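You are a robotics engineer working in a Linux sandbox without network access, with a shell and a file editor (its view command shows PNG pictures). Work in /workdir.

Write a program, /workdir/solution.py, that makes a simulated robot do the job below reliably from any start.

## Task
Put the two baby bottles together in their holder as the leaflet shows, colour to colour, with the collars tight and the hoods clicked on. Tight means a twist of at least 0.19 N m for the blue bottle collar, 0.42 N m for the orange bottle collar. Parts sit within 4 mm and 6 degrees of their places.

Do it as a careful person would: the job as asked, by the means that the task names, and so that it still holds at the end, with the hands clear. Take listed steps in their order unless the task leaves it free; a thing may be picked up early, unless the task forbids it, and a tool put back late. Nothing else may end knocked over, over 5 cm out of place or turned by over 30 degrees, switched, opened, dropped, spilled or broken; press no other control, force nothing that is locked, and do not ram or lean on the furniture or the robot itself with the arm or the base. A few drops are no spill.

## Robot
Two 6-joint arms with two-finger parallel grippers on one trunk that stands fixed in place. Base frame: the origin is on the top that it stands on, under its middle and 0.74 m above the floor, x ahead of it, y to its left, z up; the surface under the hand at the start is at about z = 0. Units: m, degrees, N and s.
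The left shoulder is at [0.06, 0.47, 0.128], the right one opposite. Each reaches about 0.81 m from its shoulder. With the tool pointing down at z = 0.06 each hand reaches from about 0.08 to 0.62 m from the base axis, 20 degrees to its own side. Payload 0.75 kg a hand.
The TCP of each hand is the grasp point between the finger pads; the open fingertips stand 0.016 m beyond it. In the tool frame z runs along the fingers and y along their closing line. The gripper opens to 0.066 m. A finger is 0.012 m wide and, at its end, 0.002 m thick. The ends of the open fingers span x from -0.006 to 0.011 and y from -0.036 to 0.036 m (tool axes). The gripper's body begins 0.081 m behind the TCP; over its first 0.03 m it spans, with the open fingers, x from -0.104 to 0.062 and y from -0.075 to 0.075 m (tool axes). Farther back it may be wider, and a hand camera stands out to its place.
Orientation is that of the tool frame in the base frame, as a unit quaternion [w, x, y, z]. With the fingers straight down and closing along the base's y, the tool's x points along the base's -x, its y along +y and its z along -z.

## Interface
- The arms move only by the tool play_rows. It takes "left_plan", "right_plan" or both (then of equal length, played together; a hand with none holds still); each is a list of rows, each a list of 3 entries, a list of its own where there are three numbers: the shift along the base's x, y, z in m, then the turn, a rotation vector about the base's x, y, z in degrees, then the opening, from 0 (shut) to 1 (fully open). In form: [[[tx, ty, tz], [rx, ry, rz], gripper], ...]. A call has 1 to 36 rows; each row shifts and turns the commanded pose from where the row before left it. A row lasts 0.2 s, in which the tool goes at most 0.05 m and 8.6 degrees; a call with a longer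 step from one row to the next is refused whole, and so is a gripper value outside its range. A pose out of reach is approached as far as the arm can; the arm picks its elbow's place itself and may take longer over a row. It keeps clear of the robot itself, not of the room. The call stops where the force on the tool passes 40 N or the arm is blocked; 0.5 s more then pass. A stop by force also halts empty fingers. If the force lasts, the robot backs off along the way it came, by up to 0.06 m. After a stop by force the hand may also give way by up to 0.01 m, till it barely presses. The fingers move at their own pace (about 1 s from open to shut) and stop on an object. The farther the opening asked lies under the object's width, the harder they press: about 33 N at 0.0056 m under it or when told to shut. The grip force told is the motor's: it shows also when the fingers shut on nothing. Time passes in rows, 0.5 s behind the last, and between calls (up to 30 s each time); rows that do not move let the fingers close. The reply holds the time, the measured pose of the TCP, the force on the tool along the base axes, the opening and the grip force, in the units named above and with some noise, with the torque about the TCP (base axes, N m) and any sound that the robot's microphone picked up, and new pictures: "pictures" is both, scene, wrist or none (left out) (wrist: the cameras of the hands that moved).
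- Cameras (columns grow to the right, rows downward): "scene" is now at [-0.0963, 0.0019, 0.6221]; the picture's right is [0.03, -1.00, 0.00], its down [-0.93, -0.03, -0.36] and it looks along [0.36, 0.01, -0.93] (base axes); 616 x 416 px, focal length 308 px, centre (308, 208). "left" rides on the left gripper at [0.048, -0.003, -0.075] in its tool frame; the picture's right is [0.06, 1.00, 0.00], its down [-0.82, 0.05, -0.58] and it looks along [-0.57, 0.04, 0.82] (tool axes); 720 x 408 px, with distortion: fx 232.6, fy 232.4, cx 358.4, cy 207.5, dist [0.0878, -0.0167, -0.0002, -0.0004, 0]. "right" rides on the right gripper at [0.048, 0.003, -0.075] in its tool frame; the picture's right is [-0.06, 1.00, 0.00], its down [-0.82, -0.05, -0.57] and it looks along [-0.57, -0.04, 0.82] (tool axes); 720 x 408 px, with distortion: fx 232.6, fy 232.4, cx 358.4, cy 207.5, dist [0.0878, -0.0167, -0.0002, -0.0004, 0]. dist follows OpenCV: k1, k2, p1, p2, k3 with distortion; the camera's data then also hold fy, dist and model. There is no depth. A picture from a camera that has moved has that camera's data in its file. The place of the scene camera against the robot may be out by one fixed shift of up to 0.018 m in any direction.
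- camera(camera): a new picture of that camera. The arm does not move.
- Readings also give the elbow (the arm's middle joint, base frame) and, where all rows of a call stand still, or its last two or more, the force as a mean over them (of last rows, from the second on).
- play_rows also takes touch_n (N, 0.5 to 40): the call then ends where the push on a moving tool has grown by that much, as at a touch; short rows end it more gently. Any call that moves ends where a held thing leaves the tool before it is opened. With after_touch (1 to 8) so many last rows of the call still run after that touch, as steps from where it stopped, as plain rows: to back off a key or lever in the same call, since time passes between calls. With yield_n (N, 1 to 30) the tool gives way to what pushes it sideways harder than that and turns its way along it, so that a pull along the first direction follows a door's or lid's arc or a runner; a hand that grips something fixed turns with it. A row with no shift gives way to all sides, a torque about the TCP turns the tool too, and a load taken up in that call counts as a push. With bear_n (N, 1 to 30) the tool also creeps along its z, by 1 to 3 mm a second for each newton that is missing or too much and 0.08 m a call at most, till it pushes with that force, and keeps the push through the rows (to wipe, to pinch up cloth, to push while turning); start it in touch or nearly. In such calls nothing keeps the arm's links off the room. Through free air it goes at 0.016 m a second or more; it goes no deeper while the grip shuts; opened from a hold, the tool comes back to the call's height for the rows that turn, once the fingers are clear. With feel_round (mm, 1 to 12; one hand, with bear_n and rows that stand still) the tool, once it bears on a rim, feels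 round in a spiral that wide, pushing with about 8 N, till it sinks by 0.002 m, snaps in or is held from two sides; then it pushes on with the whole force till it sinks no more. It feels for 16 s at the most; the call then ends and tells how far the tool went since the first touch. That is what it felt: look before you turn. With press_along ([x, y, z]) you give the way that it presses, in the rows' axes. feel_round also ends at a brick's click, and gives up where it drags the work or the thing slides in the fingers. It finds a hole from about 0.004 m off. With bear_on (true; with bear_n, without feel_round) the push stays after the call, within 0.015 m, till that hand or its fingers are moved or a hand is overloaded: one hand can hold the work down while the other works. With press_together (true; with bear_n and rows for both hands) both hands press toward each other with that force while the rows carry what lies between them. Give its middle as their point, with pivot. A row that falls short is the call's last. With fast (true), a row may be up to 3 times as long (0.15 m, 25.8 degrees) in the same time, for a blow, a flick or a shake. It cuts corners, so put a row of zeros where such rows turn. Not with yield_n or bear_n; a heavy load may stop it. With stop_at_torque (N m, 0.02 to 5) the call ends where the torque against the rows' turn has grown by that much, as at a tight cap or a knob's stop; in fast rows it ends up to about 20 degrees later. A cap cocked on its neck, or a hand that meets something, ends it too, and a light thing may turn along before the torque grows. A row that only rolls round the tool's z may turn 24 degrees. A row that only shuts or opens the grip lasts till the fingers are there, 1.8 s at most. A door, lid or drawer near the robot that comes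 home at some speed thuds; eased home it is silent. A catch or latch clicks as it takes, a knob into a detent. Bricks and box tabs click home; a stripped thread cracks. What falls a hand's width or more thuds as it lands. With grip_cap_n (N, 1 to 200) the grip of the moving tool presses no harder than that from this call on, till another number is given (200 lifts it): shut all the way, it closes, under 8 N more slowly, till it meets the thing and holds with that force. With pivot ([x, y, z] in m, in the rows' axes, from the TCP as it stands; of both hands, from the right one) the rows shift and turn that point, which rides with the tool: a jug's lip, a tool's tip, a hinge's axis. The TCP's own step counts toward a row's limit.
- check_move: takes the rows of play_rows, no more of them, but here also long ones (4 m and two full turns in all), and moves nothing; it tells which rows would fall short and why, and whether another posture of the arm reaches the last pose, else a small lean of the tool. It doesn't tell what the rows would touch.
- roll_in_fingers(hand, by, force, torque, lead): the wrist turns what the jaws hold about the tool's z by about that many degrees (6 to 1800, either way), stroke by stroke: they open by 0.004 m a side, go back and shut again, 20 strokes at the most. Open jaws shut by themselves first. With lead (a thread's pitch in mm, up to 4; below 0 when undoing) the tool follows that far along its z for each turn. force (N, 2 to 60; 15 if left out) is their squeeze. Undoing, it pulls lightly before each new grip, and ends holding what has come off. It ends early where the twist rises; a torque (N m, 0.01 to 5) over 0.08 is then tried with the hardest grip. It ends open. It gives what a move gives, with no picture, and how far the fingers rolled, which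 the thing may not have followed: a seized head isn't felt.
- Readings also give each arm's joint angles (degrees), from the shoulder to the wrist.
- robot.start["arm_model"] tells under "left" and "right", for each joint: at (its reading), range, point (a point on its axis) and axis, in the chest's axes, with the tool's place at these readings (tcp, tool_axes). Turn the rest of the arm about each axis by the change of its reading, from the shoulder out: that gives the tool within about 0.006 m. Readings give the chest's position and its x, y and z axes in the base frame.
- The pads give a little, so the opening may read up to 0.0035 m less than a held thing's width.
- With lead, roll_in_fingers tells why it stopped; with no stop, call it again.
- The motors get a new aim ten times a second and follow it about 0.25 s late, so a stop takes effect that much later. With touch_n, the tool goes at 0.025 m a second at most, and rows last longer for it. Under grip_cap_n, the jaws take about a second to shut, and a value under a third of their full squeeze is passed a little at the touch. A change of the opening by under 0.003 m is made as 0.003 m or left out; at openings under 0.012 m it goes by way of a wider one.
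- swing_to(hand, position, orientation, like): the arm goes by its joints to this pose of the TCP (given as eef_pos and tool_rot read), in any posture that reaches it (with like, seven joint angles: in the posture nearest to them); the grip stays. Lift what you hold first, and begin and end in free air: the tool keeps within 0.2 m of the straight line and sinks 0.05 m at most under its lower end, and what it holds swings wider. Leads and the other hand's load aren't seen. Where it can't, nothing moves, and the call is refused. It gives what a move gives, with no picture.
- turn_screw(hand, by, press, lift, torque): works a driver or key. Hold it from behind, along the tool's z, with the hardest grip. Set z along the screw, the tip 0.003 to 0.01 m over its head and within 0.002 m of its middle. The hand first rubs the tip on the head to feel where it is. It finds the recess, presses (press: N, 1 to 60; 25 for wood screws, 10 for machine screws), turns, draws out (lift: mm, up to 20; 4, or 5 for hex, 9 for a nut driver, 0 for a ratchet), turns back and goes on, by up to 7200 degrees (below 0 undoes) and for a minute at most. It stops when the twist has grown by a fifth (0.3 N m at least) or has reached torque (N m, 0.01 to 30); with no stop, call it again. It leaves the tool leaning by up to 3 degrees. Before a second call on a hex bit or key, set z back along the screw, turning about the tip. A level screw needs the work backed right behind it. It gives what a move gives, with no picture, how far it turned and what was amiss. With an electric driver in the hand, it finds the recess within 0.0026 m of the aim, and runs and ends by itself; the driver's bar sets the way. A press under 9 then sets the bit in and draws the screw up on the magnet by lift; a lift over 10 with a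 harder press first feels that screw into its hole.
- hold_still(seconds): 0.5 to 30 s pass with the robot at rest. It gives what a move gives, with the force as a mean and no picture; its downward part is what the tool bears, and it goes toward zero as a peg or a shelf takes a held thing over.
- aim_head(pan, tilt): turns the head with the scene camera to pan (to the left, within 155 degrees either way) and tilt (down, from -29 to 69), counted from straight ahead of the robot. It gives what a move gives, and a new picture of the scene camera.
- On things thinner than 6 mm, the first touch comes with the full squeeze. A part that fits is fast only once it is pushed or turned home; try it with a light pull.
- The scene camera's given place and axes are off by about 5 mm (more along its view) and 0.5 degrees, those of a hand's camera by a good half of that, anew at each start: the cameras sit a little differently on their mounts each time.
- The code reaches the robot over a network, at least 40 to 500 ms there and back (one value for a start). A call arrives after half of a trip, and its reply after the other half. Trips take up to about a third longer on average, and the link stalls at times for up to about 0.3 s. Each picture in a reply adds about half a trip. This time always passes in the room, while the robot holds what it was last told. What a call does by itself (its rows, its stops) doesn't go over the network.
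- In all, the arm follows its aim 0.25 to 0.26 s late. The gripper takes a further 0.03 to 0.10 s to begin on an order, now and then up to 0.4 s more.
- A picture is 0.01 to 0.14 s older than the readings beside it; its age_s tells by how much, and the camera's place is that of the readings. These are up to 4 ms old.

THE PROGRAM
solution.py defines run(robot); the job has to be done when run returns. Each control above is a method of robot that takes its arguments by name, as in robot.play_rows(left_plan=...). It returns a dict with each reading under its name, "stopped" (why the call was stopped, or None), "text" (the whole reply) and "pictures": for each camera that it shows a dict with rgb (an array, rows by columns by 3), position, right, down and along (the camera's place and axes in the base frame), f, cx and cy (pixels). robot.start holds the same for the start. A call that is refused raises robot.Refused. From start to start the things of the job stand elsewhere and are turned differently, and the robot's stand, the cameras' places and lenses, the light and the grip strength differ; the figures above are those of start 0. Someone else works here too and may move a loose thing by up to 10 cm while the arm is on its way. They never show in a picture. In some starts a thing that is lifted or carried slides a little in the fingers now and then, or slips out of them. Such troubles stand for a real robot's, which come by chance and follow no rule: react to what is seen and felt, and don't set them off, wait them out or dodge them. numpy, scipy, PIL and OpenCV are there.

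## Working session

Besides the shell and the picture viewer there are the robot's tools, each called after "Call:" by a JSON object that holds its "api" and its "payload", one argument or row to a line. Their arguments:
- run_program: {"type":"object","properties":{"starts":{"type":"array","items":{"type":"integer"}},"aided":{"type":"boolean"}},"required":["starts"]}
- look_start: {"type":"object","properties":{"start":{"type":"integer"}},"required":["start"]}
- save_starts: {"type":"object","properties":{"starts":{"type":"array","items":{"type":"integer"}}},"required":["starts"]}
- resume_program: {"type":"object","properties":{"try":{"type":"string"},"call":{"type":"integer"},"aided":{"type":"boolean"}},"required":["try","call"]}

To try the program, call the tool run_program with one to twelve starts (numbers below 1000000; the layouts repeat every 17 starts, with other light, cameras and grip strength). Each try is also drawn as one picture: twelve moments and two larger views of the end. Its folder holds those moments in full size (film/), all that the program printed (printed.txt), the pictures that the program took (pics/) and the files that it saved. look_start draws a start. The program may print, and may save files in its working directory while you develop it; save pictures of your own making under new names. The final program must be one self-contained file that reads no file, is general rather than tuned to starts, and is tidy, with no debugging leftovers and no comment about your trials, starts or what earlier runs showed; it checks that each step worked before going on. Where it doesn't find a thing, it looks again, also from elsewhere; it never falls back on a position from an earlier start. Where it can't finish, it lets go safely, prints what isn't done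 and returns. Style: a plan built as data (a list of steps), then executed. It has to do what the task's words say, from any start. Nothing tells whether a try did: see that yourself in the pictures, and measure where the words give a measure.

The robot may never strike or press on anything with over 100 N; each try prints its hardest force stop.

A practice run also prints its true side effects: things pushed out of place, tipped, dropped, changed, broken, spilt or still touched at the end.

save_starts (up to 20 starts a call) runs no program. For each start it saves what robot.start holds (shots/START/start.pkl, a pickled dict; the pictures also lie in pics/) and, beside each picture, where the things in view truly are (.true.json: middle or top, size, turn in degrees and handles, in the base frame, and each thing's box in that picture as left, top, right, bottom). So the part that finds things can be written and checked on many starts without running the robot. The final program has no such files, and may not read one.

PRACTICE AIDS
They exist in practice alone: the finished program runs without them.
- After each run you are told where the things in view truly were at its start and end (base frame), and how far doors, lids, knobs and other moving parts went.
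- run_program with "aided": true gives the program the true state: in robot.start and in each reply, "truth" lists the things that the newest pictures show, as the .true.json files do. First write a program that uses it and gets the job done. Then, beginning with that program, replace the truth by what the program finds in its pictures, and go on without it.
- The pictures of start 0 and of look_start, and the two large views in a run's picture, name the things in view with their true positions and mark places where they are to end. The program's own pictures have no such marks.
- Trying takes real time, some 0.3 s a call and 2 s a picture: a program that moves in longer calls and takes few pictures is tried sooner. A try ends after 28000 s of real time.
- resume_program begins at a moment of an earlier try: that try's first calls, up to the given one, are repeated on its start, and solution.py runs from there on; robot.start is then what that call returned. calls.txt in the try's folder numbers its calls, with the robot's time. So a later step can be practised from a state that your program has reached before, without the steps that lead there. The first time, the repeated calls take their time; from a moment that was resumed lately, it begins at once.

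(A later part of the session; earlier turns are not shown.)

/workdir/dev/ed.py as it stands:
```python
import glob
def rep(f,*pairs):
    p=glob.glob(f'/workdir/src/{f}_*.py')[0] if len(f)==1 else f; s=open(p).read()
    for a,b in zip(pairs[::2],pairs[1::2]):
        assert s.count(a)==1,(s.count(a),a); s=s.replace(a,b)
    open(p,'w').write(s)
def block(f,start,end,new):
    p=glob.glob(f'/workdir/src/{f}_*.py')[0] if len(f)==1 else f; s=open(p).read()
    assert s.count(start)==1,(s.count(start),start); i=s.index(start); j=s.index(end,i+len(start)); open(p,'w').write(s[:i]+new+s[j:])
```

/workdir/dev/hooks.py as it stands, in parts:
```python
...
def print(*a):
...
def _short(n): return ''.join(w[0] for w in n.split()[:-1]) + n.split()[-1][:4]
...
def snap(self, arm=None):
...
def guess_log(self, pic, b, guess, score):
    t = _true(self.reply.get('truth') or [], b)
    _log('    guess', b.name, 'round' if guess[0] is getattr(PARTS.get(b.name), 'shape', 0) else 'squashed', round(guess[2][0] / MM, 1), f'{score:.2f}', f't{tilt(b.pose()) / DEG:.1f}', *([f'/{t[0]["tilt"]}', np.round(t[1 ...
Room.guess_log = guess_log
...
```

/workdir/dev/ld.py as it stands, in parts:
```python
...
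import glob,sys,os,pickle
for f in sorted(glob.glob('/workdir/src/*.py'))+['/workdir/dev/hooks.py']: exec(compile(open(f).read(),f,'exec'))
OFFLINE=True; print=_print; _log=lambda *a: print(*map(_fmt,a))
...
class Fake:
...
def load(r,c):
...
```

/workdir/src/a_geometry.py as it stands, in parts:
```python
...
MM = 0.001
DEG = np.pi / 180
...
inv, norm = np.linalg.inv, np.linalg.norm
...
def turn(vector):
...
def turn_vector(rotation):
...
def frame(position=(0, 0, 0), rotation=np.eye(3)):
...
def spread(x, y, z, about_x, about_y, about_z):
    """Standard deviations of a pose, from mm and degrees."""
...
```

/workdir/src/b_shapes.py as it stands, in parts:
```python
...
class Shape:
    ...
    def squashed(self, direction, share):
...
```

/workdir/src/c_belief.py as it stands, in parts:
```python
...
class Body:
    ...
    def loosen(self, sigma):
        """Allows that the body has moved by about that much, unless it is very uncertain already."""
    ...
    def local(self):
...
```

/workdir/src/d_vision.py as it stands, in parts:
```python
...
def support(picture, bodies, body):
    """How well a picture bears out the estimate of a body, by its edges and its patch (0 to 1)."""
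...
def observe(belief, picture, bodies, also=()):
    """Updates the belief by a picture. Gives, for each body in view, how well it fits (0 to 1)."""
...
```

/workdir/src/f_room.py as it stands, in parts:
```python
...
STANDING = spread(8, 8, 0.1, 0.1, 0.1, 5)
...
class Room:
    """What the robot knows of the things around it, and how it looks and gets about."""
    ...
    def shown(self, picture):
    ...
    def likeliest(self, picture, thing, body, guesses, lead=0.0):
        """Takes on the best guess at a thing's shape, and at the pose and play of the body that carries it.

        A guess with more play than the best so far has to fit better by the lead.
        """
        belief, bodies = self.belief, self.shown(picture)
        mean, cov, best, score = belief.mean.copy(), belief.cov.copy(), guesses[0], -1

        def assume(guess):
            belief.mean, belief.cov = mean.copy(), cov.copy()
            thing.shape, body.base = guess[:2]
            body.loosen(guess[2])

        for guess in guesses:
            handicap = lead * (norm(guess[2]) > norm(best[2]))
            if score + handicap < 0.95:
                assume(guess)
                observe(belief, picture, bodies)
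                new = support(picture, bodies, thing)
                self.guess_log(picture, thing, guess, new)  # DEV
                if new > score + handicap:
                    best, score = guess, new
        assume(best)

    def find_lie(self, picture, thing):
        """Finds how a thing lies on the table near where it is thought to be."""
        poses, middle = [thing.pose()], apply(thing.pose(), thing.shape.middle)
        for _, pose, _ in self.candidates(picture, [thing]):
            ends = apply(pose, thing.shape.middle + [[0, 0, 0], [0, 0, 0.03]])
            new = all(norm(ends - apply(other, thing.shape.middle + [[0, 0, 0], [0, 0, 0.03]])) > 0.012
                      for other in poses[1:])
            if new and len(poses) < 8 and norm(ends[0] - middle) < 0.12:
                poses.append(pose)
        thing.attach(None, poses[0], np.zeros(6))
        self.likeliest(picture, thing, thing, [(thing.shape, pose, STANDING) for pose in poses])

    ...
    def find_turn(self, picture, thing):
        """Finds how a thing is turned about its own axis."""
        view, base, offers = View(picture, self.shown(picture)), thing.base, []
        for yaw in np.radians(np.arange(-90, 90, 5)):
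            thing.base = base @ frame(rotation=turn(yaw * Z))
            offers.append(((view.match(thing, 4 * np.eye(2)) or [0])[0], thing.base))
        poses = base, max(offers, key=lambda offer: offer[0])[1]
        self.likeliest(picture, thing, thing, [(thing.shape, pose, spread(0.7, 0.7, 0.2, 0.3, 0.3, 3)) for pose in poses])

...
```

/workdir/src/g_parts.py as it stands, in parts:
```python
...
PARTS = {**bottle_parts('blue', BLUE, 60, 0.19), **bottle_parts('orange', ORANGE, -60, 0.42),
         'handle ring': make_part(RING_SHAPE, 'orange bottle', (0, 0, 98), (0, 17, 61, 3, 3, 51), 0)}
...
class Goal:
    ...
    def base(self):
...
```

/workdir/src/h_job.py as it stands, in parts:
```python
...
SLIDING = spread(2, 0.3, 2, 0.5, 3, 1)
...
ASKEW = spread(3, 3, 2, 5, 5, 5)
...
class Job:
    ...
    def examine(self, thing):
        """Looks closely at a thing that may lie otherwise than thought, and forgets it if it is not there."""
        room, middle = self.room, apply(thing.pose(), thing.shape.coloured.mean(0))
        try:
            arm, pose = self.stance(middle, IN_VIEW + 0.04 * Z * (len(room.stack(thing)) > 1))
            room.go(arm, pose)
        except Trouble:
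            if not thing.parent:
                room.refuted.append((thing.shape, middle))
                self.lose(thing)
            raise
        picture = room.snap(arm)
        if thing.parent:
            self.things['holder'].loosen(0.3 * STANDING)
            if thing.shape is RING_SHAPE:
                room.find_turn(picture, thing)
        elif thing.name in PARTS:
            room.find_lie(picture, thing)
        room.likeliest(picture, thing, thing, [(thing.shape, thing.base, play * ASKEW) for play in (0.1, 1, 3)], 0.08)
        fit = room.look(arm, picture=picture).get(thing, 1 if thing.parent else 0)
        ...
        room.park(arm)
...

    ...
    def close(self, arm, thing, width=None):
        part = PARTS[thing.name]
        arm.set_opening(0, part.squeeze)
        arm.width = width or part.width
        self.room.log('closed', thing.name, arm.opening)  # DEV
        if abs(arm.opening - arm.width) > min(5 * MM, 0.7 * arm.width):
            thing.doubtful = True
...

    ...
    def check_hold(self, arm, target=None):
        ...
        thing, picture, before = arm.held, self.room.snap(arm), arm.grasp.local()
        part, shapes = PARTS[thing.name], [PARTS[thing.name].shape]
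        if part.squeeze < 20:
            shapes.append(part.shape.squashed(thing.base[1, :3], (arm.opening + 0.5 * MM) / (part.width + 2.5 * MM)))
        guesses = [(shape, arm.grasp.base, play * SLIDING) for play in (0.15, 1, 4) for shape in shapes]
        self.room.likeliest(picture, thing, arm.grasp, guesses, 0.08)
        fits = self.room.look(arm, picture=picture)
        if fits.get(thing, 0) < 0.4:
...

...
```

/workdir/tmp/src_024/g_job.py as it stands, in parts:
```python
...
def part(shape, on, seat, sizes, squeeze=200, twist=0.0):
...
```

View /workdir/tmp/m.png

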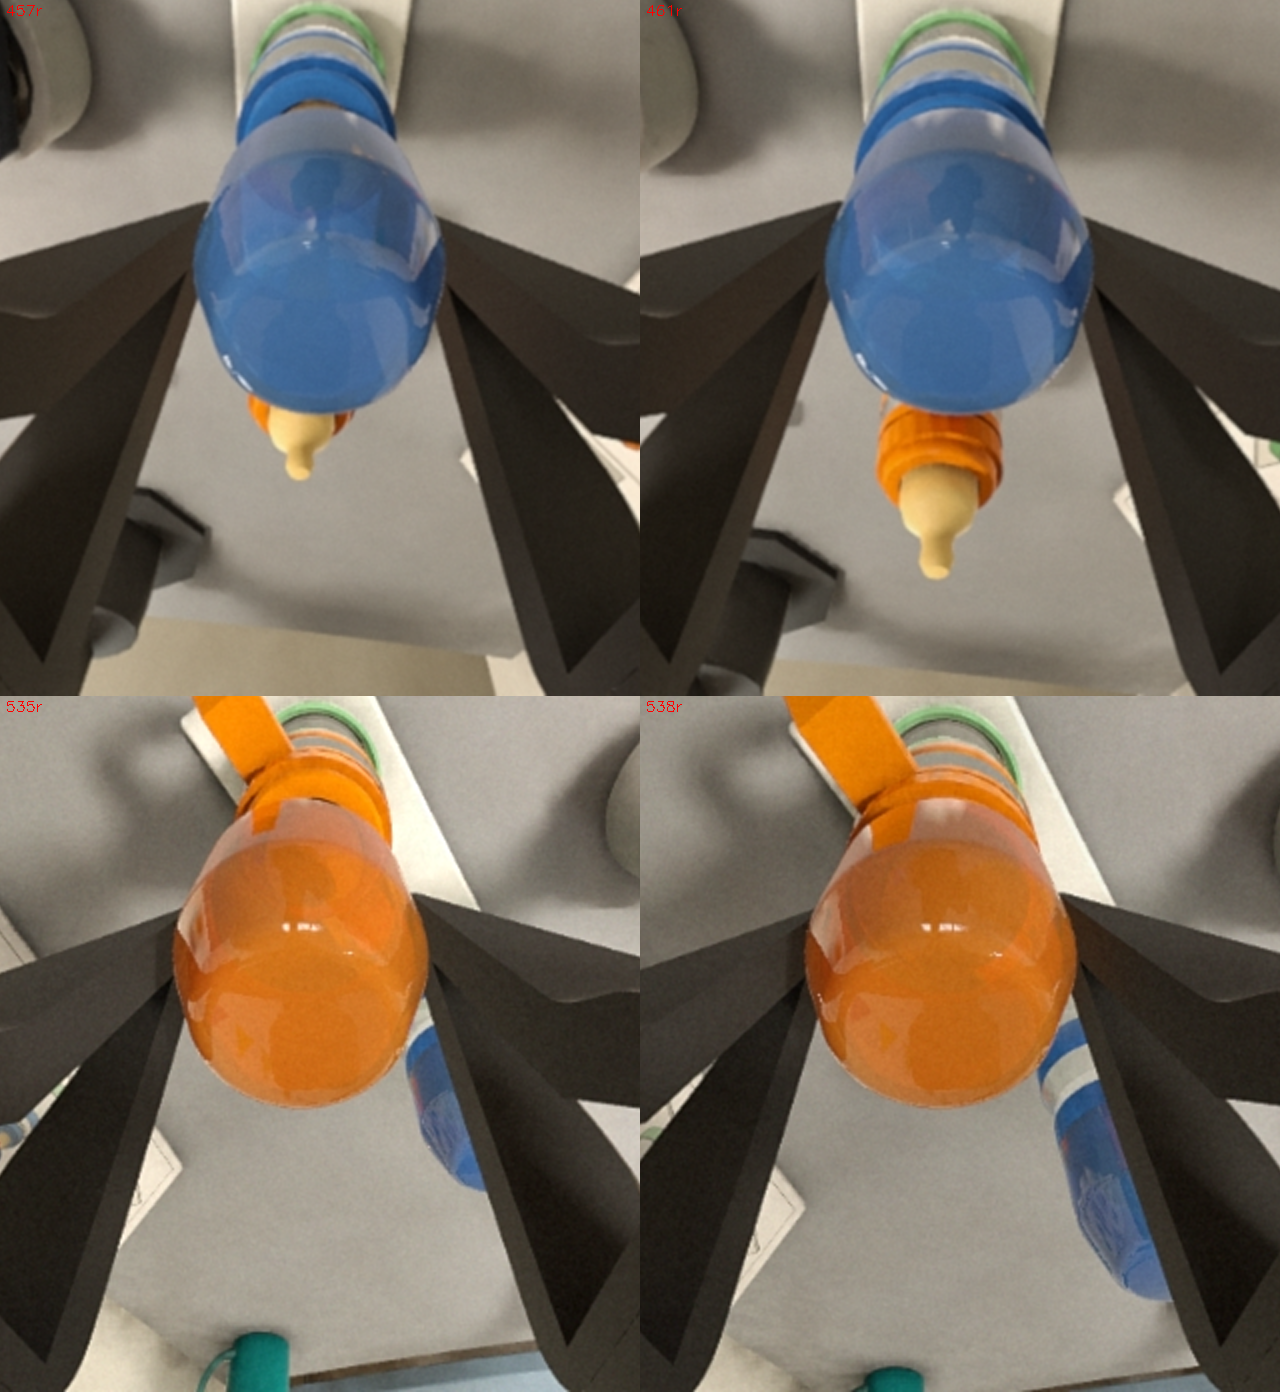

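```bash
cd /workdir && cat > tmp/e.py <<'EOF'
exec(open('/workdir/dev/ed.py').read())
rep('h','''        part, shapes = PARTS[thing.name], [PARTS[thing.name].shape]
        if part.squeeze < 20:
            shapes.append(part.shape.squashed(thing.base[1, :3], (arm.opening + 0.5 * MM) / (part.width + 2.5 * MM)))
        guesses = [(shape, arm.grasp.base, play * SLIDING) for play in (0.15, 1, 4) for shape in shapes]
        self.room.likeliest(picture, thing, arm.grasp, guesses, 0.08)
''','''        part = PARTS[thing.name]
        if part.squeeze < 20:
            thing.shape = part.shape.squashed(thing.base[1, :3], (arm.opening + 0.5 * MM) / (part.width + 2.5 * MM))
        self.room.likeliest(picture, thing, arm.grasp, [(arm.grasp.base, play * SLIDING) for play in (0.15, 1, 4)], 0.08)
''',"[(thing.shape, thing.base, play * ASKEW) for play","[(thing.base, play * ASKEW) for play")
rep('f','''        """Takes on the best guess at a thing's shape, and at the pose and play of the body that carries it.''','''        """Takes on the guess that fits a thing best; each gives the pose and play of the body that carries it.''',
'''            thing.shape, body.base = guess[:2]
            body.loosen(guess[2])''','''            body.base = guess[0]
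            body.loosen(guess[1])''','norm(guess[2]) > norm(best[2])','norm(guess[1]) > norm(best[1])',
'[(thing.shape, pose, STANDING) for pose','[(pose, STANDING) for pose','[(thing.shape, pose, spread(0.7','[(pose, spread(0.7')
rep('dev/hooks.py',"""'round' if guess[0] is getattr(PARTS.get(b.name), 'shape', 0) else 'squashed', round(guess[2][0] / MM, 1)""","round(guess[1][0] / MM, 1)")
EOF
python3 tmp/e.py
cat > dev/hold.py <<'EOF'
# scores of hold guesses on saved pictures, plain and with a perturbed prior
exec(open('/workdir/dev/ld.py').read())
Room.guess_log=lambda *a:None; Room.report=lambda *a:None
for r in sys.argv[1:]:
    for f in sorted(glob.glob(f'/workdir/runs/{r}/st/[0-9]*.pkl'),key=lambda f:int(f.split('/')[-1][:-4])):
        c=int(f.split('/')[-1][:-4]); S=pickle.load(open(f,'rb'))
        if S['cam']=='scene' or not S['state']['arms'][S['cam']]['held']: continue
        o=[]
        for pert in (frame(),frame(-4*MM*Z),frame(rotation=turn(10*DEG*Y))):
            job,arm=load(r,c); R=job.room; th=arm.held; part=PARTS[th.name]; pic=R.snap(arm)
            if part.squeeze<20: th.shape=part.shape.squashed(th.base[1,:3],(arm.opening+.5*MM)/(part.width+2.5*MM))
            g0=arm.grasp.local(); arm.grasp.base=arm.grasp.base@pert; m,cv=R.belief.mean.copy(),R.belief.cov.copy(); oo=[]
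            for play in (0.15,1,4):
                R.belief.mean,R.belief.cov=m.copy(),cv.copy(); arm.grasp.loosen(play*SLIDING); observe(R.belief,pic,R.shown(pic)); d=inv(g0)@arm.grasp.local()
                oo.append(f'{support(pic,R.shown(pic),th):.2f}({d[0,3]/MM:4.1f},{d[2,3]/MM:4.1f},{turn_vector(d[:3,:3])[1]/DEG:3.0f})')
            o.append(' '.join(oo))
        print(r[-8:],c,_short(th.name).ljust(5),' | '.join(o),flush=True)
EOF
export OMP_NUM_THREADS=1 OPENBLAS_NUM_THREADS=1; (python3 dev/hold.py 024_start1 024_start2 > tmp/f1.txt 2>&1 &  python3 dev/hold.py 024_start3 024_start4 > tmp/f2.txt 2>&1; wait); cat tmp/f1.txt tmp/f2.txt | sed 's/4_start//' | sort -k3.3,3.6 -s
```

```text
1 37 bbott 0.72( 0.8, 0.4, -1) 0.72( 0.5, 1.2, -1) 0.72( 0.4, 1.5, -1) | 0.62( 2.0,-3.2, -0) 0.70( 1.0,-0.1, -1) 0.72( 0.5, 1.4, -1) | 0.04( 0.0, 0.0, 10) 0.38( 0.4,-2.8,  7) 0.37( 0.9,-4.4,  7)
1 39 bbott 0.76(-0.1, 0.2, -0) 0.76(-0.2, 0.6, -0) 0.75(-0.3, 0.9, -0) | 0.18(-0.0,-4.0,  0) 0.76( 0.2,-0.5,  0) 0.76(-0.3, 0.7, -0) | 0.07( 0.0,-0.0, 10) 0.07( 0.0,-0.0, 10) 0.38( 0.1,-3.7,  6)
1 64 obott 0.41(-0.2,-0.0,  0) 0.41(-0.2,-0.2,  0) 0.41(-0.1,-0.3,  0) | 0.41( 0.5,-3.7,  0) 0.41( 0.3,-2.5,  0) 0.41( 0.0,-1.1,  0) | 0.10(-1.1,-0.2, 10) 0.26(-0.6,-2.1,  6) 0.27(-0.1,-4.6,  6)
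1 66 obott 0.42( 0.0,-0.1,  0) 0.42( 0.0,-0.1,  0) 0.42( 0.1,-0.4,  0) | 0.39( 0.6,-3.7,  0) 0.43( 0.5,-2.4,  0) 0.43( 0.2,-0.8,  0) | 0.04(-0.0,-0.0, 10) 0.27(-0.3,-2.1,  5) 0.28( 0.0,-3.8,  5)
2 36 bbott 0.57( 0.1, 0.1, -0) 0.56( 0.1, 0.3, -0) 0.56(-0.0, 0.7, -0) | 0.53( 0.9,-3.7,  0) 0.56( 0.6,-2.1,  0) 0.57( 0.1, 0.2, -0) | 0.17(-1.3,-0.3, 10) 0.40(-0.4,-1.7,  6) 0.28(-0.2,-3.7,  7)
2 38 bbott 0.63(-0.0, 0.1, -0) 0.62(-0.0, 0.2, -0) 0.61(-0.1, 0.5, -0) | 0.50( 0.5,-3.7, -0) 0.60( 0.4,-2.0,  0) 0.62(-0.0, 0.1, -0) | 0.02( 0.0,-0.0, 10) 0.28(-0.5,-1.9,  6) 0.37(-0.3,-2.7,  5)
2 65 obott 0.35( 0.4, 0.1, -0) 0.36( 0.4, 0.3, -0) 0.36( 0.3, 0.4, -0) | 0.34( 1.0,-3.7,  0) 0.37( 0.8,-2.2,  0) 0.37( 0.4, 0.1,  0) | 0.15(-0.9,-0.4, 10) 0.28(-0.3,-1.8,  7) 0.28( 0.0,-4.0,  7)
2 67 obott 0.31(-0.0, 0.1,  0) 0.33( 0.1, 0.5, -1) 0.36(-0.1, 1.4, -1) | 0.31( 0.4,-3.7,  0) 0.32( 0.4,-2.3,  0) 0.35(-0.0, 0.9, -1) | 0.04( 0.0,-0.0, 10) 0.19(-0.6,-1.9,  7) 0.20(-0.4,-2.8,  6)
3 36 bbott 0.61( 0.5, 0.3,  0) 0.65( 0.3, 1.2,  0) 0.65( 0.1, 2.1, -0) | 0.52( 1.3,-3.6,  0) 0.60( 1.0,-1.9,  0) 0.65( 0.1, 1.8, -0) | 0.19(-1.0,-0.4, 10) 0.36(-0.1,-1.3,  6) 0.34( 0.0,-2.1,  6)
3 38 bbott 0.64(-0.0, 0.3, -0) 0.66(-0.2, 1.0, -0) 0.66(-0.4, 1.8, -0) | 0.44( 0.5,-3.8, -0) 0.62( 0.5,-1.9,  0) 0.66(-0.3, 1.5, -0) | 0.03(-0.0, 0.0, 10) 0.29(-0.6,-1.8,  6) 0.35(-0.5,-2.1,  6)
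3 62 obott 0.37(-0.1, 0.1, -0) 0.37(-0.1, 0.3, -0) 0.36(-0.3, 0.9, -0) | 0.37( 0.7,-3.7,  0) 0.39( 0.4,-2.0,  0) 0.37(-0.2, 0.4, -0) | 0.12(-1.2,-0.3, 10) 0.26(-0.7,-2.0,  6) 0.25(-0.4,-3.6,  6)
3 64 obott 0.39(-0.0, 0.1, -0) 0.40(-0.1, 0.2, -0) 0.40(-0.2, 0.7, -0) | 0.34( 0.5,-3.8, -0) 0.41( 0.4,-2.0,  0) 0.39(-0.1, 0.3, -0) | 0.04( 0.0, 0.0, 10) 0.22(-0.6,-2.2,  7) 0.22(-0.3,-4.4,  8)
4 38 bbott 0.75( 0.1, 0.3, -0) 0.74(-0.4, 1.2, -1) 0.75(-0.6, 1.7, -1) | 0.44( 1.7,-3.1,  0) 0.72( 0.4,-0.3, -0) 0.75(-0.6, 1.6, -1) | 0.21(-0.3,-0.3, 10) 0.33(-0.1, 0.0,  6) 0.37(-0.5, 0.9,  3)
4 40 bbott 0.80(-0.1, 0.3, -0) 0.80(-0.4, 0.8, -0) 0.80(-0.5, 1.0, -0) | 0.20(-0.0,-4.0,  0) 0.79( 0.3,-0.6,  0) 0.80(-0.5, 0.9, -0) | 0.22(-0.2,-0.3, 10) 0.32(-0.2,-0.5,  7) 0.63(-0.5, 0.6,  2)
4 63 obott 0.72(-0.1, 0.2, -0) 0.74(-0.5, 1.1, -1) 0.74(-0.7, 1.4, -1) | 0.52( 1.4,-3.1,  0) 0.69( 0.3,-0.6, -0) 0.74(-0.6, 1.3, -1) | 0.27(-0.4,-0.2, 10) 0.29(-0.4, 0.0,  8) 0.57(-0.7, 1.2,  1)
4 65 obott 0.72(-0.1, 0.2, -0) 0.75(-0.3, 0.6, -0) 0.73(-0.5, 0.9, -0) | 0.17(-0.0,-4.0,  0) 0.72( 0.3,-0.6,  0) 0.73(-0.4, 0.8, -0) | 0.24(-0.3,-0.1, 10) 0.28(-0.3,-0.2,  9) 0.59(-0.5, 0.7,  1)
1 167 bcoll 0.86(-0.3, 0.2, -0) 0.88(-0.2,-0.0, -1) 0.88(-0.2,-0.2, -1) | 0.65( 0.2,-3.3, -1) 0.83(-0.0,-1.5, -1) 0.86(-0.2,-0.5, -1) | 0.60( 1.1, 0.3, 10) 0.58( 0.2, 1.2,  5) 0.88(-0.2, 0.0, -1)
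1 170 bcoll 0.56(-0.1,-0.3,  0) 0.89( 0.3,-0.6,  4) 0.90( 0.2,-0.4,  5) | 0.53( 0.5,-3.9, -0) 0.68( 1.0,-3.2,  2) 0.70( 0.8,-2.4,  3) | 0.67( 0.6, 0.2, 10) 0.89( 0.2,-0.1,  5) 0.90( 0.2,-0.4,  5)
1 171 bcoll 0.77( 0.1,-0.3,  1) 0.89( 0.3, 0.2,  3) 0.90( 0.3, 0.4,  4) | 0.36( 0.6,-3.9, -0) 0.69( 1.0,-2.2,  1) 0.89( 0.5,-0.4,  3) | 0.67( 0.8, 0.5, 10) 0.90( 0.2, 0.8,  4) 0.90( 0.3, 0.5,  4)
1 172 bcoll 0.85( 0.1,-0.1,  1) 0.88( 0.2, 0.4,  3) 0.90( 0.2, 0.5,  3) | 0.37( 0.7,-3.9, -0) 0.71( 0.9,-2.0,  1) 0.89( 0.4,-0.2,  2) | 0.65( 0.8, 0.4, 10) 0.89( 0.1, 0.9,  3) 0.89( 0.1, 0.6,  3)
1 273 ocoll 0.75(-0.3, 0.2, -0) 0.74(-0.6, 0.4,  0) 0.75(-0.7, 0.5,  0) | 0.38( 1.7,-1.9,  0) 0.74(-0.2, 0.1, -0) 0.75(-0.6, 0.5,  0) | 0.20(-0.0, 0.0, 10) 0.74(-0.7, 0.6,  0) 0.75(-0.7, 0.5,  0)
1 276 ocoll 0.51(-0.0,-0.0, -0) 0.52(-0.1,-0.0, -0) 0.53(-0.1, 0.0, -0) | 0.20(-0.0,-4.0, -0) 0.52( 0.3,-0.3, -0) 0.53(-0.1,-0.0, -0) | 0.27( 0.0,-0.0, 10) 0.43( 0.4, 0.7,  5) 0.43( 0.5, 0.7,  5)
2 182 bcoll 0.86(-0.1,-0.1, -0) 0.85(-0.0,-0.1, -0) 0.86(-0.0,-0.1, -0) | 0.74( 1.5,-1.7, -0) 0.87( 0.3,-0.5, -0) 0.85(-0.0,-0.1, -0) | 0.22( 0.0, 0.0, 10) 0.86(-0.2, 0.0, -0) 0.85(-0.1,-0.1, -0)
2 186 bcoll 0.91( 0.1,-0.0,  0) 0.90( 0.1,-0.1,  0) 0.91( 0.1,-0.0,  0) | 0.13(-0.0,-4.0, -0) 0.91( 0.6,-0.5, -0) 0.89( 0.3,-0.2,  0) | 0.26(-0.0, 0.0, 10) 0.91(-0.1, 0.1,  1) 0.91( 0.1,-0.0,  0)
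2 323 ocoll 0.85(-0.2, 0.1, -0) 0.85(-0.2, 0.2, -0) 0.85(-0.2, 0.2,  0) | 0.81( 0.9,-2.1, -1) 0.83( 0.0,-0.3, -0) 0.85(-0.2, 0.2,  0) | 0.39( 0.6, 0.5, 10) 0.79(-0.3, 0.5,  2) 0.84(-0.3, 0.2,  0)
2 326 ocoll 0.59( 0.0, 0.0,  0) 0.60( 0.0, 0.1,  1) 0.60(-0.0, 0.2,  1) | 0.15(-0.0,-4.0, -0) 0.59( 0.3,-0.5, -1) 0.59( 0.0, 0.1,  1) | 0.37( 0.0, 0.1, 10) 0.56( 0.5, 0.5,  5) 0.59( 0.3, 0.1,  2)
3 170 bcoll 0.82( 0.0, 0.1, -0) 0.82( 0.0, 0.0, -0) 0.81( 0.0, 0.1, -0) | 0.75( 0.5,-2.9, -1) 0.80( 0.3,-1.4, -1) 0.80( 0.3,-1.2, -1) | 0.53( 1.2, 0.3, 10) 0.62( 0.3, 1.0,  4) 0.82(-0.0, 0.3,  0)
3 173 bcoll 0.79( 0.1,-0.1,  0) 0.80( 0.1,-0.1,  0) 0.79( 0.1,-0.1,  0) | 0.51( 0.6,-3.8, -0) 0.85( 0.3,-1.0, -1) 0.80( 0.1,-0.2, -0) | 0.40( 0.4, 0.3, 10) 0.76(-0.0, 0.8,  2) 0.79( 0.0, 0.1,  1)
3 174 bcoll 0.79(-0.0, 0.0,  0) 0.79(-0.0, 0.1,  0) 0.79(-0.0, 0.1,  0) | 0.50( 0.5,-3.8, -0) 0.84( 0.2,-0.8, -1) 0.81( 0.0,-0.1, -0) | 0.38( 0.4, 0.3, 10) 0.77(-0.1, 0.9,  2) 0.79(-0.1, 0.3,  0)
3 175 bcoll 0.78(-0.0, 0.0,  0) 0.78(-0.0, 0.0,  0) 0.79(-0.0, 0.1,  0) | 0.48( 0.5,-3.8, -0) 0.85( 0.2,-0.8, -1) 0.81( 0.0,-0.1, -0) | 0.41( 0.4, 0.2, 10) 0.69( 0.0, 1.0,  3) 0.78(-0.1, 0.3,  0)
3 309 ocoll 0.80( 0.4, 0.0, -0) 0.80( 0.5,-0.1, -0) 0.80( 0.5,-0.1, -0) | 0.81( 1.6,-1.6, -1) 0.80( 0.8,-0.5, -0) 0.81( 0.5,-0.1, -0) | 0.23( 0.0, 0.0, 10) 0.80( 0.3, 0.2,  0) 0.81( 0.5,-0.1, -0)
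3 313 ocoll 0.68( 0.0,-0.1,  0) 0.69( 0.1,-0.1,  0) 0.69( 0.1,-0.1,  0) | 0.11(-0.0,-4.0,  0) 0.68( 0.5,-0.5, -0) 0.69( 0.2,-0.2,  0) | 0.26(-0.1,-0.1, 10) 0.69(-0.1, 0.1,  1) 0.69( 0.1,-0.2,  0)
4 173 bcoll 0.86(-0.4, 0.2, -0) 0.87(-0.5, 0.3, -0) 0.87(-0.5, 0.4, -0) | 0.48( 0.3,-3.3,  0) 0.86(-0.4,-0.0, -0) 0.87(-0.5, 0.4, -0) | 0.56( 0.7, 0.6, 10) 0.66( 0.1, 1.0,  6) 0.86(-0.5, 0.4, -0)
4 176 bcoll 0.81( 0.1, 0.0,  0) 0.81( 0.0, 0.1,  0) 0.81( 0.0, 0.1,  0) | 0.35( 0.5,-3.9, -0) 0.81( 0.1,-0.2,  0) 0.81( 0.0, 0.1,  0) | 0.48( 0.7, 0.4, 10) 0.67( 0.4, 0.8,  5) 0.82( 0.0, 0.1,  0)
4 197 bcoll 0.10( 0.0,-0.0,  0) 0.33(-0.5,-3.0, -2) 0.93( 0.9,-9.3,  1) | 0.38(-0.2,-4.4, -0) 0.93( 0.8,-8.8,  2) 0.93( 0.9,-9.4,  1) | 0.12( 0.0,-0.0, 10) 0.28(-2.6,-2.8,  9) 0.94( 0.9,-9.2,  1)
4 201 bcoll 0.92( 0.1,-0.1,  0) 0.92( 0.1,-0.2,  0) 0.92( 0.1,-0.2,  0) | 0.45( 0.8,-3.8,  0) 0.92( 0.2,-0.7, -0) 0.92( 0.1,-0.3,  0) | 0.50( 0.6, 0.2, 10) 0.77( 0.3, 0.5,  3) 0.92( 0.1,-0.2,  0)
4 312 ocoll 0.79(-0.3, 0.0, -0) 0.79(-0.3, 0.0,  0) 0.78(-0.3, 0.0,  0) | 0.61( 0.3,-2.2, -1) 0.79(-0.2,-0.4, -0) 0.78(-0.3, 0.0,  0) | 0.61( 0.6, 0.6, 10) 0.63( 0.3, 0.6,  6) 0.79(-0.4, 0.1,  0)
4 316 ocoll 0.48(-0.0,-0.0,  0) 0.48( 0.0,-0.0,  0) 0.48( 0.0, 0.0,  1) | 0.15(-0.0,-4.0,  0) 0.48( 0.2,-0.5, -0) 0.48( 0.0,-0.0,  0) | 0.27( 0.3, 0.1, 10) 0.49( 0.7, 0.5,  6) 0.49(-0.0, 0.1,  1)
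2 671 bhood 0.74( 0.3, 0.1, -0) 0.76( 0.8, 0.0, -2) 0.78( 2.2, 0.6,-11) | 0.15( 0.0,-4.0,  0) 0.69( 1.2,-0.9, -1) 0.74( 1.6, 0.6, -9) | 0.55(-0.6, 0.1, 10) 0.65(-0.4, 0.1,  6) 0.75( 0.6, 0.1, -2)
2 674 bhood 0.71(-0.1, 0.0, -0) 0.76( 0.3, 0.1, -2) 0.88( 2.0, 1.2,-13) | 0.14(-0.0,-4.0,  0) 0.65( 1.0,-1.1, -2) 0.90( 2.3, 1.0,-14) | 0.59(-0.3,-0.2, 10) 0.68(-1.0, 0.1,  7) 0.69(-0.9, 0.3,  4)
2 701 bhood 0.66( 0.0,-0.3,  0) 0.75( 0.4,-1.2,  4) 0.78( 0.6,-1.5,  5) | 0.45( 1.5,-3.2, -0) 0.78( 1.7,-2.0, -0) 0.74( 1.6,-1.5, -2) | 0.62(-0.1,-0.6, 10) 0.75( 0.4,-1.3,  7) 0.79( 0.5,-1.5,  6)
2 704 bhood 0.72( 0.2,-0.2,  0) 0.83( 1.1,-1.1,  1) 0.84( 1.2,-1.4,  2) | 0.18( 0.0,-4.0,  0) 0.86( 1.7,-1.8, -0) 0.85( 1.6,-1.3, -2) | 0.59(-0.1,-0.4, 10) 0.74( 0.2,-1.0,  8) 0.71( 0.3,-1.1,  8)
2 740 ohood 0.87(-0.3, 0.3,  0) 0.89(-0.0, 0.8, -2) 0.91( 0.7, 1.9, -7) | 0.15(-0.0,-4.0,  0) 0.85(-0.2, 0.2, -0) 0.91( 0.7, 1.8, -7) | 0.65(-1.7,-0.2,  9) 0.80(-1.0, 0.1,  4) 0.84(-0.8, 0.4,  2)
2 743 ohood 0.81( 0.0, 0.1, -0) 0.86( 0.2, 0.7, -2) 0.91( 1.1, 1.8, -8) | 0.16(-0.0,-4.0, -0) 0.74( 0.2,-0.3,  0) 0.87( 1.0, 1.1, -6) | 0.26(-0.0, 0.0, 10) 0.73(-0.8,-0.0,  3) 0.78(-0.8, 0.3,  3)
2 749 ohood 0.24(-0.0, 0.0,  0) 0.74(-1.7,-0.9, -0) 0.88(-1.5,-1.3, -3) | 0.50(-1.0,-3.9, -1) 0.89(-1.5,-1.8, -2) 0.89(-1.5,-1.6, -3) | 0.15(-0.0, 0.0, 10) 0.58(-2.8,-0.7, 10) 0.58(-2.8,-0.9, 10)
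3 457 bhood 0.77( 0.1, 0.1, -0) 0.77( 0.1, 0.2, -1) 0.79( 0.6, 0.1, -2) | 0.18(-0.0,-4.0,  0) 0.76( 0.5,-0.6, -0) 0.77( 0.7,-0.0, -3) | 0.56(-0.5, 0.1, 10) 0.70(-0.3, 0.2,  4) 0.77( 0.6, 0.0, -2)
3 461 bhood 0.77( 0.0, 0.1, -0) 0.78( 0.2, 0.2, -2) 0.86( 1.3, 0.4, -8) | 0.17(-0.0,-4.0, -0) 0.70( 0.9,-0.8, -1) 0.87( 1.8, 0.9,-12) | 0.59(-0.2,-0.1, 10) 0.71(-0.9, 0.2,  6) 0.74(-0.1, 0.2, -0)
3 467 bhood 0.37( 0.1,-0.0,  0) 0.76( 2.6,-0.8,  3) 0.83( 2.9,-1.5,  8) | 0.09(-0.2,-4.0,  0) 0.82( 3.6,-1.6, -0) 0.80( 3.3,-1.7,  5) | 0.52( 0.4, 0.3,  9) 0.76( 2.1,-0.9, 12) 0.76( 2.3,-1.2, 14)
3 494 bhood 0.67(-0.2,-0.2, -0) 0.70( 0.2,-0.7, -0) 0.72( 0.4,-0.9, -1) | 0.57( 2.1,-2.9,  0) 0.60( 1.4,-2.0,  0) 0.67( 1.4,-1.5, -2) | 0.66(-1.0,-0.4, 10) 0.69(-0.6,-0.7,  8) 0.71(-0.7,-0.7,  9)
3 497 bhood 0.75( 0.1,-0.2,  1) 0.78( 0.5,-0.6,  2) 0.75( 0.3,-1.0,  6) | 0.20(-0.0,-4.0, -0) 0.78( 1.1,-1.5,  2) 0.77( 0.4,-1.0,  7) | 0.65(-0.2,-0.3, 10) 0.71( 0.1,-0.8,  8) 0.75(-0.8,-0.2, 16)
3 535 ohood 0.88( 0.0, 0.1, -0) 0.88( 0.0, 0.2, -0) 0.90(-0.0, 0.2, -1) | 0.32( 1.9,-2.5,  0) 0.84( 0.5,-0.3, -1) 0.88( 0.0, 0.1, -0) | 0.61(-0.5,-0.0, 10) 0.85(-0.0, 0.0,  1) 0.90(-0.0, 0.2, -1)
3 538 ohood 0.77(-0.1, 0.1, -0) 0.78(-0.2, 0.2, -1) 0.79(-0.2, 0.3, -1) | 0.17(-0.0,-4.0,  0) 0.76( 0.1,-0.2, -1) 0.79( 0.1, 0.6, -4) | 0.47(-0.1,-0.1, 10) 0.74(-0.5, 0.1,  4) 0.78(-0.2, 0.3, -1)
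3 542 ohood 0.69( 0.2, 0.0, -0) 0.82( 1.4,-0.8, -1) 0.82( 1.9,-1.0, -3) | 0.11(-0.0,-4.0, -0) 0.76( 1.7,-1.4, -0) 0.76( 1.8,-1.3, -1) | 0.51( 0.1,-0.1, 10) 0.73( 0.7,-0.8,  6) 0.80( 1.3,-1.2,  2)
3 552 ohood 0.72( 0.7, 0.2, -1) 0.83( 1.7,-0.5, -0) 0.81( 2.1,-0.9, -0) | 0.13(-0.0,-4.0,  0) 0.79( 2.2,-1.0,  0) 0.81( 2.2,-0.9, -0) | 0.57( 0.4, 0.1,  8) 0.74( 1.2,-0.5,  5) 0.77( 1.9,-0.9,  2)
3 560 ohood 0.61( 0.1,-0.1, -1) 0.76( 1.3,-1.0, -2) 0.81( 2.3,-1.1, -6) | 0.13( 0.0,-4.0, -0) 0.80( 2.2,-1.9, -1) 0.81( 2.4,-1.8, -3) | 0.46( 0.0,-0.3, 10) 0.65( 0.9,-1.2,  7) 0.76( 1.7,-1.8,  2)
3 564 ohood 0.32(-0.0, 0.1, -0) 0.39( 0.5, 0.6,  1) 0.44( 1.3, 0.5,  3) | 0.14( 0.1,-4.0, -0) 0.14( 0.1,-4.0, -0) 0.41( 2.9,-1.2, 14) | 0.26( 0.1, 0.1,  9) 0.68( 2.4, 0.7, 10) 0.82( 3.7,-0.1, 18)
3 572 ohood 0.47( 0.2,-0.1,  0) 0.65( 1.6,-0.8, -1) 0.79( 2.6,-1.4,  3) | 0.19( 0.8,-3.9, -0) 0.81( 2.8,-1.7, -0) 0.80( 2.9,-1.7,  1) | 0.43( 0.1, 0.1,  9) 0.63( 1.3,-0.6,  9) 0.81( 2.3,-1.3,  6)
3 578 ohood 0.40( 0.0, 0.1,  0) 0.47( 0.6,-0.7, -1) 0.47( 0.4,-1.0, -1) | 0.20( 0.8,-3.9, -0) 0.38( 0.7,-2.8, -0) 0.41( 0.9,-2.4,  1) | 0.42( 0.2, 0.0, 10) 0.42( 0.8,-0.3, 11) 0.53( 1.8,-1.1,  7)
3 583 ohood 0.33(-0.0, 0.1,  2) 0.42( 0.8,-1.0,  1) 0.44( 0.5,-1.0, -3) | 0.22( 1.3,-3.8, -0) 0.43( 3.2,-3.3,  1) 0.46( 3.6,-2.6,  6) | 0.37( 0.0, 0.0, 10) 0.36(-0.3,-0.8,  9) 0.48( 1.5,-1.1,  5)
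3 592 ohood 0.18(-0.0, 0.0, -0) 0.40( 2.7, 0.9, -1) 0.53( 4.1, 1.4,  5) | 0.12( 1.6,-3.7, -0) 0.32( 3.2,-2.1,  1) 0.36( 4.3,-0.6,  1) | 0.21(-0.0, 0.0, 10) 0.43( 3.1, 1.2,  8) 0.73( 4.6, 1.6,  8)
3 595 ohood 0.14(-0.0, 0.0,  0) 0.46( 2.8,-0.3,  3) 0.72( 4.1,-0.6,  6) | 0.28( 1.6,-3.6,  0) 0.41( 2.9,-2.4,  2) 0.73( 4.1,-0.7,  6) | 0.16(-0.0, 0.0, 10) 0.66( 3.2,-0.1,  9) 0.73( 4.1,-0.6,  7)
3 616 ohood 0.78( 0.6, 0.3, -0) 0.82( 0.5, 0.4, -2) 0.83( 0.4, 0.5, -3) | 0.18( 0.0,-4.0, -0) 0.79( 0.7, 0.1, -2) 0.83( 0.4, 0.5, -3) | 0.65( 1.0, 0.2, 10) 0.62( 1.1, 0.1,  7) 0.81( 0.4, 0.5, -2)
3 619 ohood 0.85(-0.2, 0.0, -0) 0.87(-0.3, 0.2, -2) 0.91(-0.4, 0.3, -3) | 0.23(-0.0,-4.0, -0) 0.78( 0.2,-0.2, -3) 0.88(-0.1, 0.2, -4) | 0.55( 0.0, 0.0, 10) 0.77(-0.1, 0.0,  4) 0.90(-0.4, 0.3, -3)
3 625 ohood 0.56( 0.5, 0.1, -0) 0.69( 1.6,-0.6,  2) 0.85( 2.8,-1.5,  5) | 0.13(-0.2,-4.0, -0) 0.84( 3.0,-1.5,  2) 0.85( 2.9,-1.6,  8) | 0.45( 0.4, 0.0,  9) 0.83( 2.4,-1.1,  9) 0.83( 2.7,-1.4,  9)
3 629 ohood 0.56( 0.3,-0.1, -0) 0.66( 1.4,-0.8,  2) 0.83( 2.4,-1.5,  7) | 0.16(-0.1,-4.0, -0) 0.84( 2.7,-1.7,  2) 0.85( 2.8,-1.7,  5) | 0.46( 0.2,-0.1, 10) 0.82( 2.0,-1.1, 10) 0.83( 2.3,-1.5,  9)
3 635 ohood 0.58( 0.2,-0.1, -0) 0.86( 1.6,-0.9, -1) 0.88( 2.1,-1.4, -1) | 0.12(-0.1,-4.0, -0) 0.89( 2.0,-1.4, -0) 0.88( 2.1,-1.4, -1) | 0.60( 0.1,-0.1, 10) 0.74( 1.0,-0.6,  8) 0.82( 1.5,-1.0,  5)
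3 641 ohood 0.55( 0.4, 0.3, -0) 0.66( 1.7,-0.0,  2) 0.84( 3.0,-0.9, 11) | 0.16(-0.1,-4.0, -0) 0.43( 2.2,-2.0,  2) 0.83( 3.3,-1.3, 10) | 0.50( 0.4, 0.3, 10) 0.84( 2.7,-0.5, 12) 0.85( 3.1,-0.8, 15)
3 649 ohood 0.58( 0.1, 0.1,  0) 0.77( 2.0,-0.5,  0) 0.81( 2.3,-0.6,  2) | 0.20( 0.6,-4.0, -0) 0.48( 1.4,-2.5, -0) 0.61( 2.0,-1.2,  2) | 0.55( 0.4, 0.1, 10) 0.74( 1.8,-0.2, 10) 0.76( 2.1,-0.5,  8)
3 654 ohood 0.37( 0.1, 0.0,  0) 0.62( 2.0,-0.5,  1) 0.65( 2.9,-1.1,  3) | 0.20( 0.6,-3.9, -0) 0.38( 2.5,-3.4,  1) 0.48( 3.2,-3.4,  5) | 0.39( 0.2, 0.4,  9) 0.69( 2.6, 0.1, 12) 0.49( 1.9,-1.1,  5)
3 660 ohood 0.38( 0.2,-0.3,  0) 0.51( 0.9,-1.0,  1) 0.52( 0.1,-1.3,  8) | 0.37( 1.2,-3.8,  0) 0.39( 1.6,-3.5,  2) 0.54( 1.6,-2.1, 12) | 0.40( 0.1,-0.2, 11) 0.51( 0.2,-0.5, 16) 0.60( 1.8,-0.6, 17)
3 669 ohood 0.29(-0.1, 0.1,  1) 0.40( 2.9, 1.3,  5) 0.89( 4.9, 1.9,  5) | 0.09( 1.7,-3.6,  0) 0.41( 4.1,-1.0, -0) 0.57( 4.0, 0.6,  7) | 0.32(-0.1, 0.2, 11) 0.49( 2.9, 1.4, 10) 0.89( 5.0, 1.8,  6)
3 672 ohood 0.18(-0.0, 0.0, -0) 0.51( 3.2,-0.3,  1) 0.57( 3.9,-0.7,  0) | 0.31( 1.9,-3.1,  0) 0.54( 3.0,-1.7,  4) 0.45( 3.8,-1.0,  5) | 0.26(-0.0, 0.0, 10) 0.69( 2.9,-0.1, 10) 0.78( 4.0, 0.4,  5)
4 475 bhood 0.77(-0.2, 0.0, -0) 0.76(-0.2, 0.2, -1) 0.79( 0.1, 0.2, -2) | 0.17( 0.0,-4.0,  0) 0.67( 0.8,-0.6, -2) 0.72( 1.1,-0.0, -6) | 0.48(-0.3,-0.0, 10) 0.67(-0.8, 0.3,  4) 0.79(-0.3, 0.3, -1)
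4 478 bhood 0.73(-0.1, 0.0, -0) 0.74(-0.1, 0.3, -1) 0.80( 0.2, 0.4, -3) | 0.13(-0.0,-4.0, -0) 0.71( 0.2,-0.1, -1) 0.83( 0.4, 0.7, -6) | 0.41(-0.0,-0.0, 10) 0.67(-1.0, 0.2,  6) 0.71(-1.0, 0.5,  3)
4 518 ohood 0.88(-0.2, 0.1, -0) 0.88(-0.2, 0.1, -1) 0.89(-0.2, 0.1, -1) | 0.43( 1.4,-2.9,  0) 0.89(-0.0,-0.2, -1) 0.88(-0.2, 0.1, -1) | 0.57(-0.4, 0.2, 10) 0.89(-0.2, 0.3,  2) 0.89(-0.2, 0.2, -1)
4 522 ohood 0.92( 0.0,-0.0, -0) 0.93( 0.1,-0.0, -1) 0.93( 0.1,-0.1, -1) | 0.33( 0.0,-4.0, -0) 0.93( 0.3,-0.3, -1) 0.92( 0.1,-0.1, -1) | 0.64(-0.1, 0.1, 10) 0.92(-0.0, 0.1,  3) 0.92( 0.1,-0.1, -1)
1 90 hring 0.77( 0.1, 0.2,  1) 0.79(-0.1, 0.6,  1) 0.79(-0.1, 0.6,  1) | 0.71( 0.6,-1.8, -0) 0.78( 0.1, 0.2,  1) 0.79(-0.1, 0.6,  1) | 0.30(-0.4, 0.2, 10) 0.79(-0.1, 0.7,  1) 0.79(-0.1, 0.7,  1)
1 93 hring 0.77( 0.0, 0.1,  0) 0.77(-0.0, 0.2,  0) 0.77(-0.0, 0.2,  0) | 0.33( 0.5,-3.9,  0) 0.77( 0.1,-0.1, -0) 0.77(-0.0, 0.2,  0) | 0.29(-0.1,-0.0, 10) 0.77(-0.1, 0.4,  1) 0.77(-0.0, 0.2,  0)
2 103 hring 0.88(-0.5,-0.3,  0) 0.87(-0.5,-0.4,  1) 0.87(-0.5,-0.4,  1) | 0.80( 0.3,-2.1, -0) 0.87(-0.3,-0.8,  0) 0.88(-0.5,-0.5,  1) | 0.33(-0.1, 0.2, 10) 0.88(-0.6,-0.2,  1) 0.87(-0.5,-0.4,  1)
2 106 hring 0.87( 0.0,-0.0, -0) 0.87( 0.0,-0.1, -0) 0.88( 0.0,-0.1, -0) | 0.20( 0.0,-4.0,  0) 0.87( 0.1,-0.3, -0) 0.87( 0.0,-0.1, -0) | 0.28(-0.0, 0.0, 10) 0.87(-0.1, 0.1,  0) 0.87( 0.0,-0.1, -0)
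3 89 hring 0.85(-0.6, 0.2,  1) 0.84(-0.7, 0.5,  1) 0.84(-0.7, 0.6,  1) | 0.76( 0.0,-2.0, -1) 0.84(-0.6, 0.2,  1) 0.84(-0.7, 0.5,  1) | 0.33(-0.4, 0.5, 10) 0.84(-0.7, 0.6,  1) 0.84(-0.7, 0.6,  1)
3 92 hring 0.85( 0.0, 0.1, -0) 0.85(-0.0, 0.1,  0) 0.85(-0.0, 0.1,  0) | 0.31( 0.5,-3.9,  0) 0.85( 0.0,-0.0, -0) 0.85(-0.0, 0.1, -0) | 0.34( 0.0, 0.0, 10) 0.85(-0.1, 0.3,  0) 0.85(-0.0, 0.1,  0)
4 91 hring 0.84( 0.0, 0.5,  0) 0.84(-0.1, 0.7,  0) 0.84(-0.1, 0.7,  0) | 0.37( 1.7,-2.6,  0) 0.85( 0.1, 0.4,  0) 0.85(-0.1, 0.7,  0) | 0.14(-0.0, 0.0, 10) 0.86(-0.2, 0.6,  1) 0.84(-0.1, 0.7,  0)
4 94 hring 0.87(-0.0,-0.1,  0) 0.86(-0.0,-0.1,  0) 0.86(-0.0,-0.1,  0) | 0.11( 0.0,-4.0,  0) 0.87( 0.1,-0.3,  0) 0.86(-0.0,-0.1,  0) | 0.15(-0.0, 0.0, 10) 0.86(-0.0,-0.1,  0) 0.86( 0.0,-0.1,  0)
1 116 bteat 0.67(-0.0, 0.0, -0) 0.67(-0.1, 0.1,  0) 0.66(-0.0, 0.0,  0) | 0.54( 1.4,-3.3,  0) 0.70( 0.8,-1.2,  2) 0.69( 0.2,-0.3,  1) | 0.34( 0.4,-0.1, 10) 0.68( 1.1,-1.7,  4) 0.68( 0.0,-0.1,  0)
1 118 bteat 0.66( 0.0,-0.0,  0) 0.68( 0.1,-0.1,  0) 0.68( 0.1,-0.2,  0) | 0.27( 0.2,-3.7, -0) 0.69( 0.9,-1.2,  2) 0.69( 0.3,-0.4,  1) | 0.33( 0.3,-0.1, 10) 0.70( 1.1,-1.7,  4) 0.66( 0.2,-0.2,  0)
1 142 oteat 0.71(-0.2,-0.1,  0) 0.73(-0.0,-0.4,  0) 0.75( 0.2,-0.9,  1) | 0.61( 1.0,-3.5,  0) 0.71( 0.8,-2.2,  2) 0.73( 0.4,-1.3,  1) | 0.39( 0.7, 0.0, 10) 0.45( 1.0,-1.1,  9) 0.75( 0.2,-0.9,  1)
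1 144 oteat 0.73( 0.1,-0.1,  0) 0.75( 0.3,-0.5,  1) 0.74( 0.5,-0.8,  1) | 0.44( 0.7,-3.9, -0) 0.73( 1.0,-2.0,  1) 0.73( 0.6,-1.1,  1) | 0.23( 0.5,-0.1, 10) 0.49( 1.2,-1.4,  8) 0.74( 0.6,-1.0,  1)
2 132 bteat 0.72(-1.8,-0.4,  1) 0.73(-1.5,-1.3,  2) 0.70(-1.2,-2.0,  2) | 0.56(-0.8,-3.9,  0) 0.72(-0.8,-2.9,  3) 0.71(-1.0,-2.5,  3) | 0.39(-0.9,-0.4, 10) 0.68(-0.9,-2.1,  5) 0.75(-1.1,-2.3,  3)
2 134 bteat 0.72( 0.1,-0.1,  0) 0.72( 0.3,-0.6,  1) 0.72( 0.7,-1.5,  2) | 0.53( 0.8,-3.8, -0) 0.70( 1.0,-2.1,  2) 0.71( 0.9,-1.9,  2) | 0.29( 0.4,-0.1, 10) 0.70( 0.8,-1.7,  3) 0.72( 0.7,-1.5,  2)
2 155 oteat 0.74( 0.1,-0.0,  0) 0.72( 0.4,-0.6,  1) 0.74( 0.7,-1.5,  1) | 0.61( 1.1,-3.5,  0) 0.73( 1.1,-2.5,  2) 0.72( 0.9,-2.0,  2) | 0.37( 1.1,-0.1, 10) 0.58( 1.2,-1.4,  6) 0.74( 0.8,-1.6,  2)
2 157 oteat 0.72( 0.1,-0.1,  0) 0.73( 0.3,-0.7,  1) 0.73( 0.7,-1.8,  2) | 0.52( 0.7,-3.9, -0) 0.73( 0.9,-2.2,  2) 0.75( 0.8,-2.0,  2) | 0.24( 0.4, 0.1, 10) 0.60( 1.1,-1.5,  6) 0.68( 0.3,-0.6,  1)
3 114 bteat 0.67( 0.2,-0.2, -0) 0.68( 0.4,-0.6,  0) 0.69( 0.9,-1.8,  1) | 0.62( 1.4,-3.4,  0) 0.70( 1.3,-2.6,  2) 0.71( 1.2,-2.3,  2) | 0.26( 1.0,-0.0, 10) 0.63( 1.2,-2.0,  4) 0.69( 0.9,-1.6,  1)
3 116 bteat 0.67( 0.1,-0.1,  0) 0.70( 0.4,-0.6,  1) 0.72( 0.8,-1.5,  2) | 0.52( 0.8,-3.8, -1) 0.71( 1.1,-2.2,  2) 0.73( 1.2,-2.2,  3) | 0.23( 0.5,-0.0, 10) 0.69( 1.0,-2.0,  4) 0.72( 1.1,-2.0,  3)
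3 139 oteat 0.71(-0.4, 0.1,  0) 0.71(-0.6, 0.2,  1) 0.70(-0.6, 0.2,  1) | 0.60( 1.5,-2.7, -0) 0.69( 0.7,-1.5,  0) 0.69(-0.5, 0.1,  2) | 0.58(-0.4,-0.6, 10) 0.64( 0.0,-0.8,  7) 0.71(-0.6, 0.2,  1)
3 142 oteat 0.70(-0.0, 0.0,  0) 0.71(-0.1, 0.0,  1) 0.71(-0.0,-0.1,  1) | 0.22( 0.0,-4.0, -0) 0.73( 0.5,-0.6,  1) 0.73( 0.0,-0.1,  1) | 0.62(-0.2,-0.4, 10) 0.66( 0.5,-1.0,  7) 0.68( 0.0,-0.1,  1)
4 119 bteat 0.63(-0.1,-0.2,  0) 0.64( 0.2,-0.8,  1) 0.65( 0.4,-1.2,  1) | 0.52( 0.9,-3.4,  0) 0.64( 0.8,-2.1,  2) 0.64( 0.4,-1.3,  1) | 0.37( 0.9,-0.2, 10) 0.51( 1.0,-1.5,  6) 0.66( 0.3,-1.1,  1)
4 121 bteat 0.62( 0.1,-0.2,  0) 0.63( 0.3,-0.6,  1) 0.64( 0.5,-1.0,  1) | 0.46( 0.8,-3.8, -0) 0.64( 1.0,-2.0,  2) 0.63( 0.6,-1.2,  1) | 0.19( 0.4,-0.0, 10) 0.48( 1.3,-1.3,  8) 0.63( 0.5,-1.0,  1)
4 144 oteat 0.65( 0.1, 0.2,  0) 0.67( 0.3,-0.1,  1) 0.68( 0.4,-0.5,  1) | 0.45( 1.0,-3.5, -0) 0.70( 0.9,-1.6,  2) 0.67( 0.5,-0.6,  1) | 0.41( 1.1,-0.1, 10) 0.69( 0.7,-1.1,  2) 0.68( 0.5,-0.6,  2)
4 146 oteat 0.67( 0.0,-0.0,  0) 0.67( 0.2,-0.4,  1) 0.69( 0.4,-0.9,  1) | 0.44( 0.7,-3.9, -0) 0.69( 0.8,-1.7,  2) 0.69( 0.4,-0.9,  1) | 0.32( 0.6,-0.0, 10) 0.56( 0.9,-1.2,  5) 0.66( 0.4,-0.8,  1)
```

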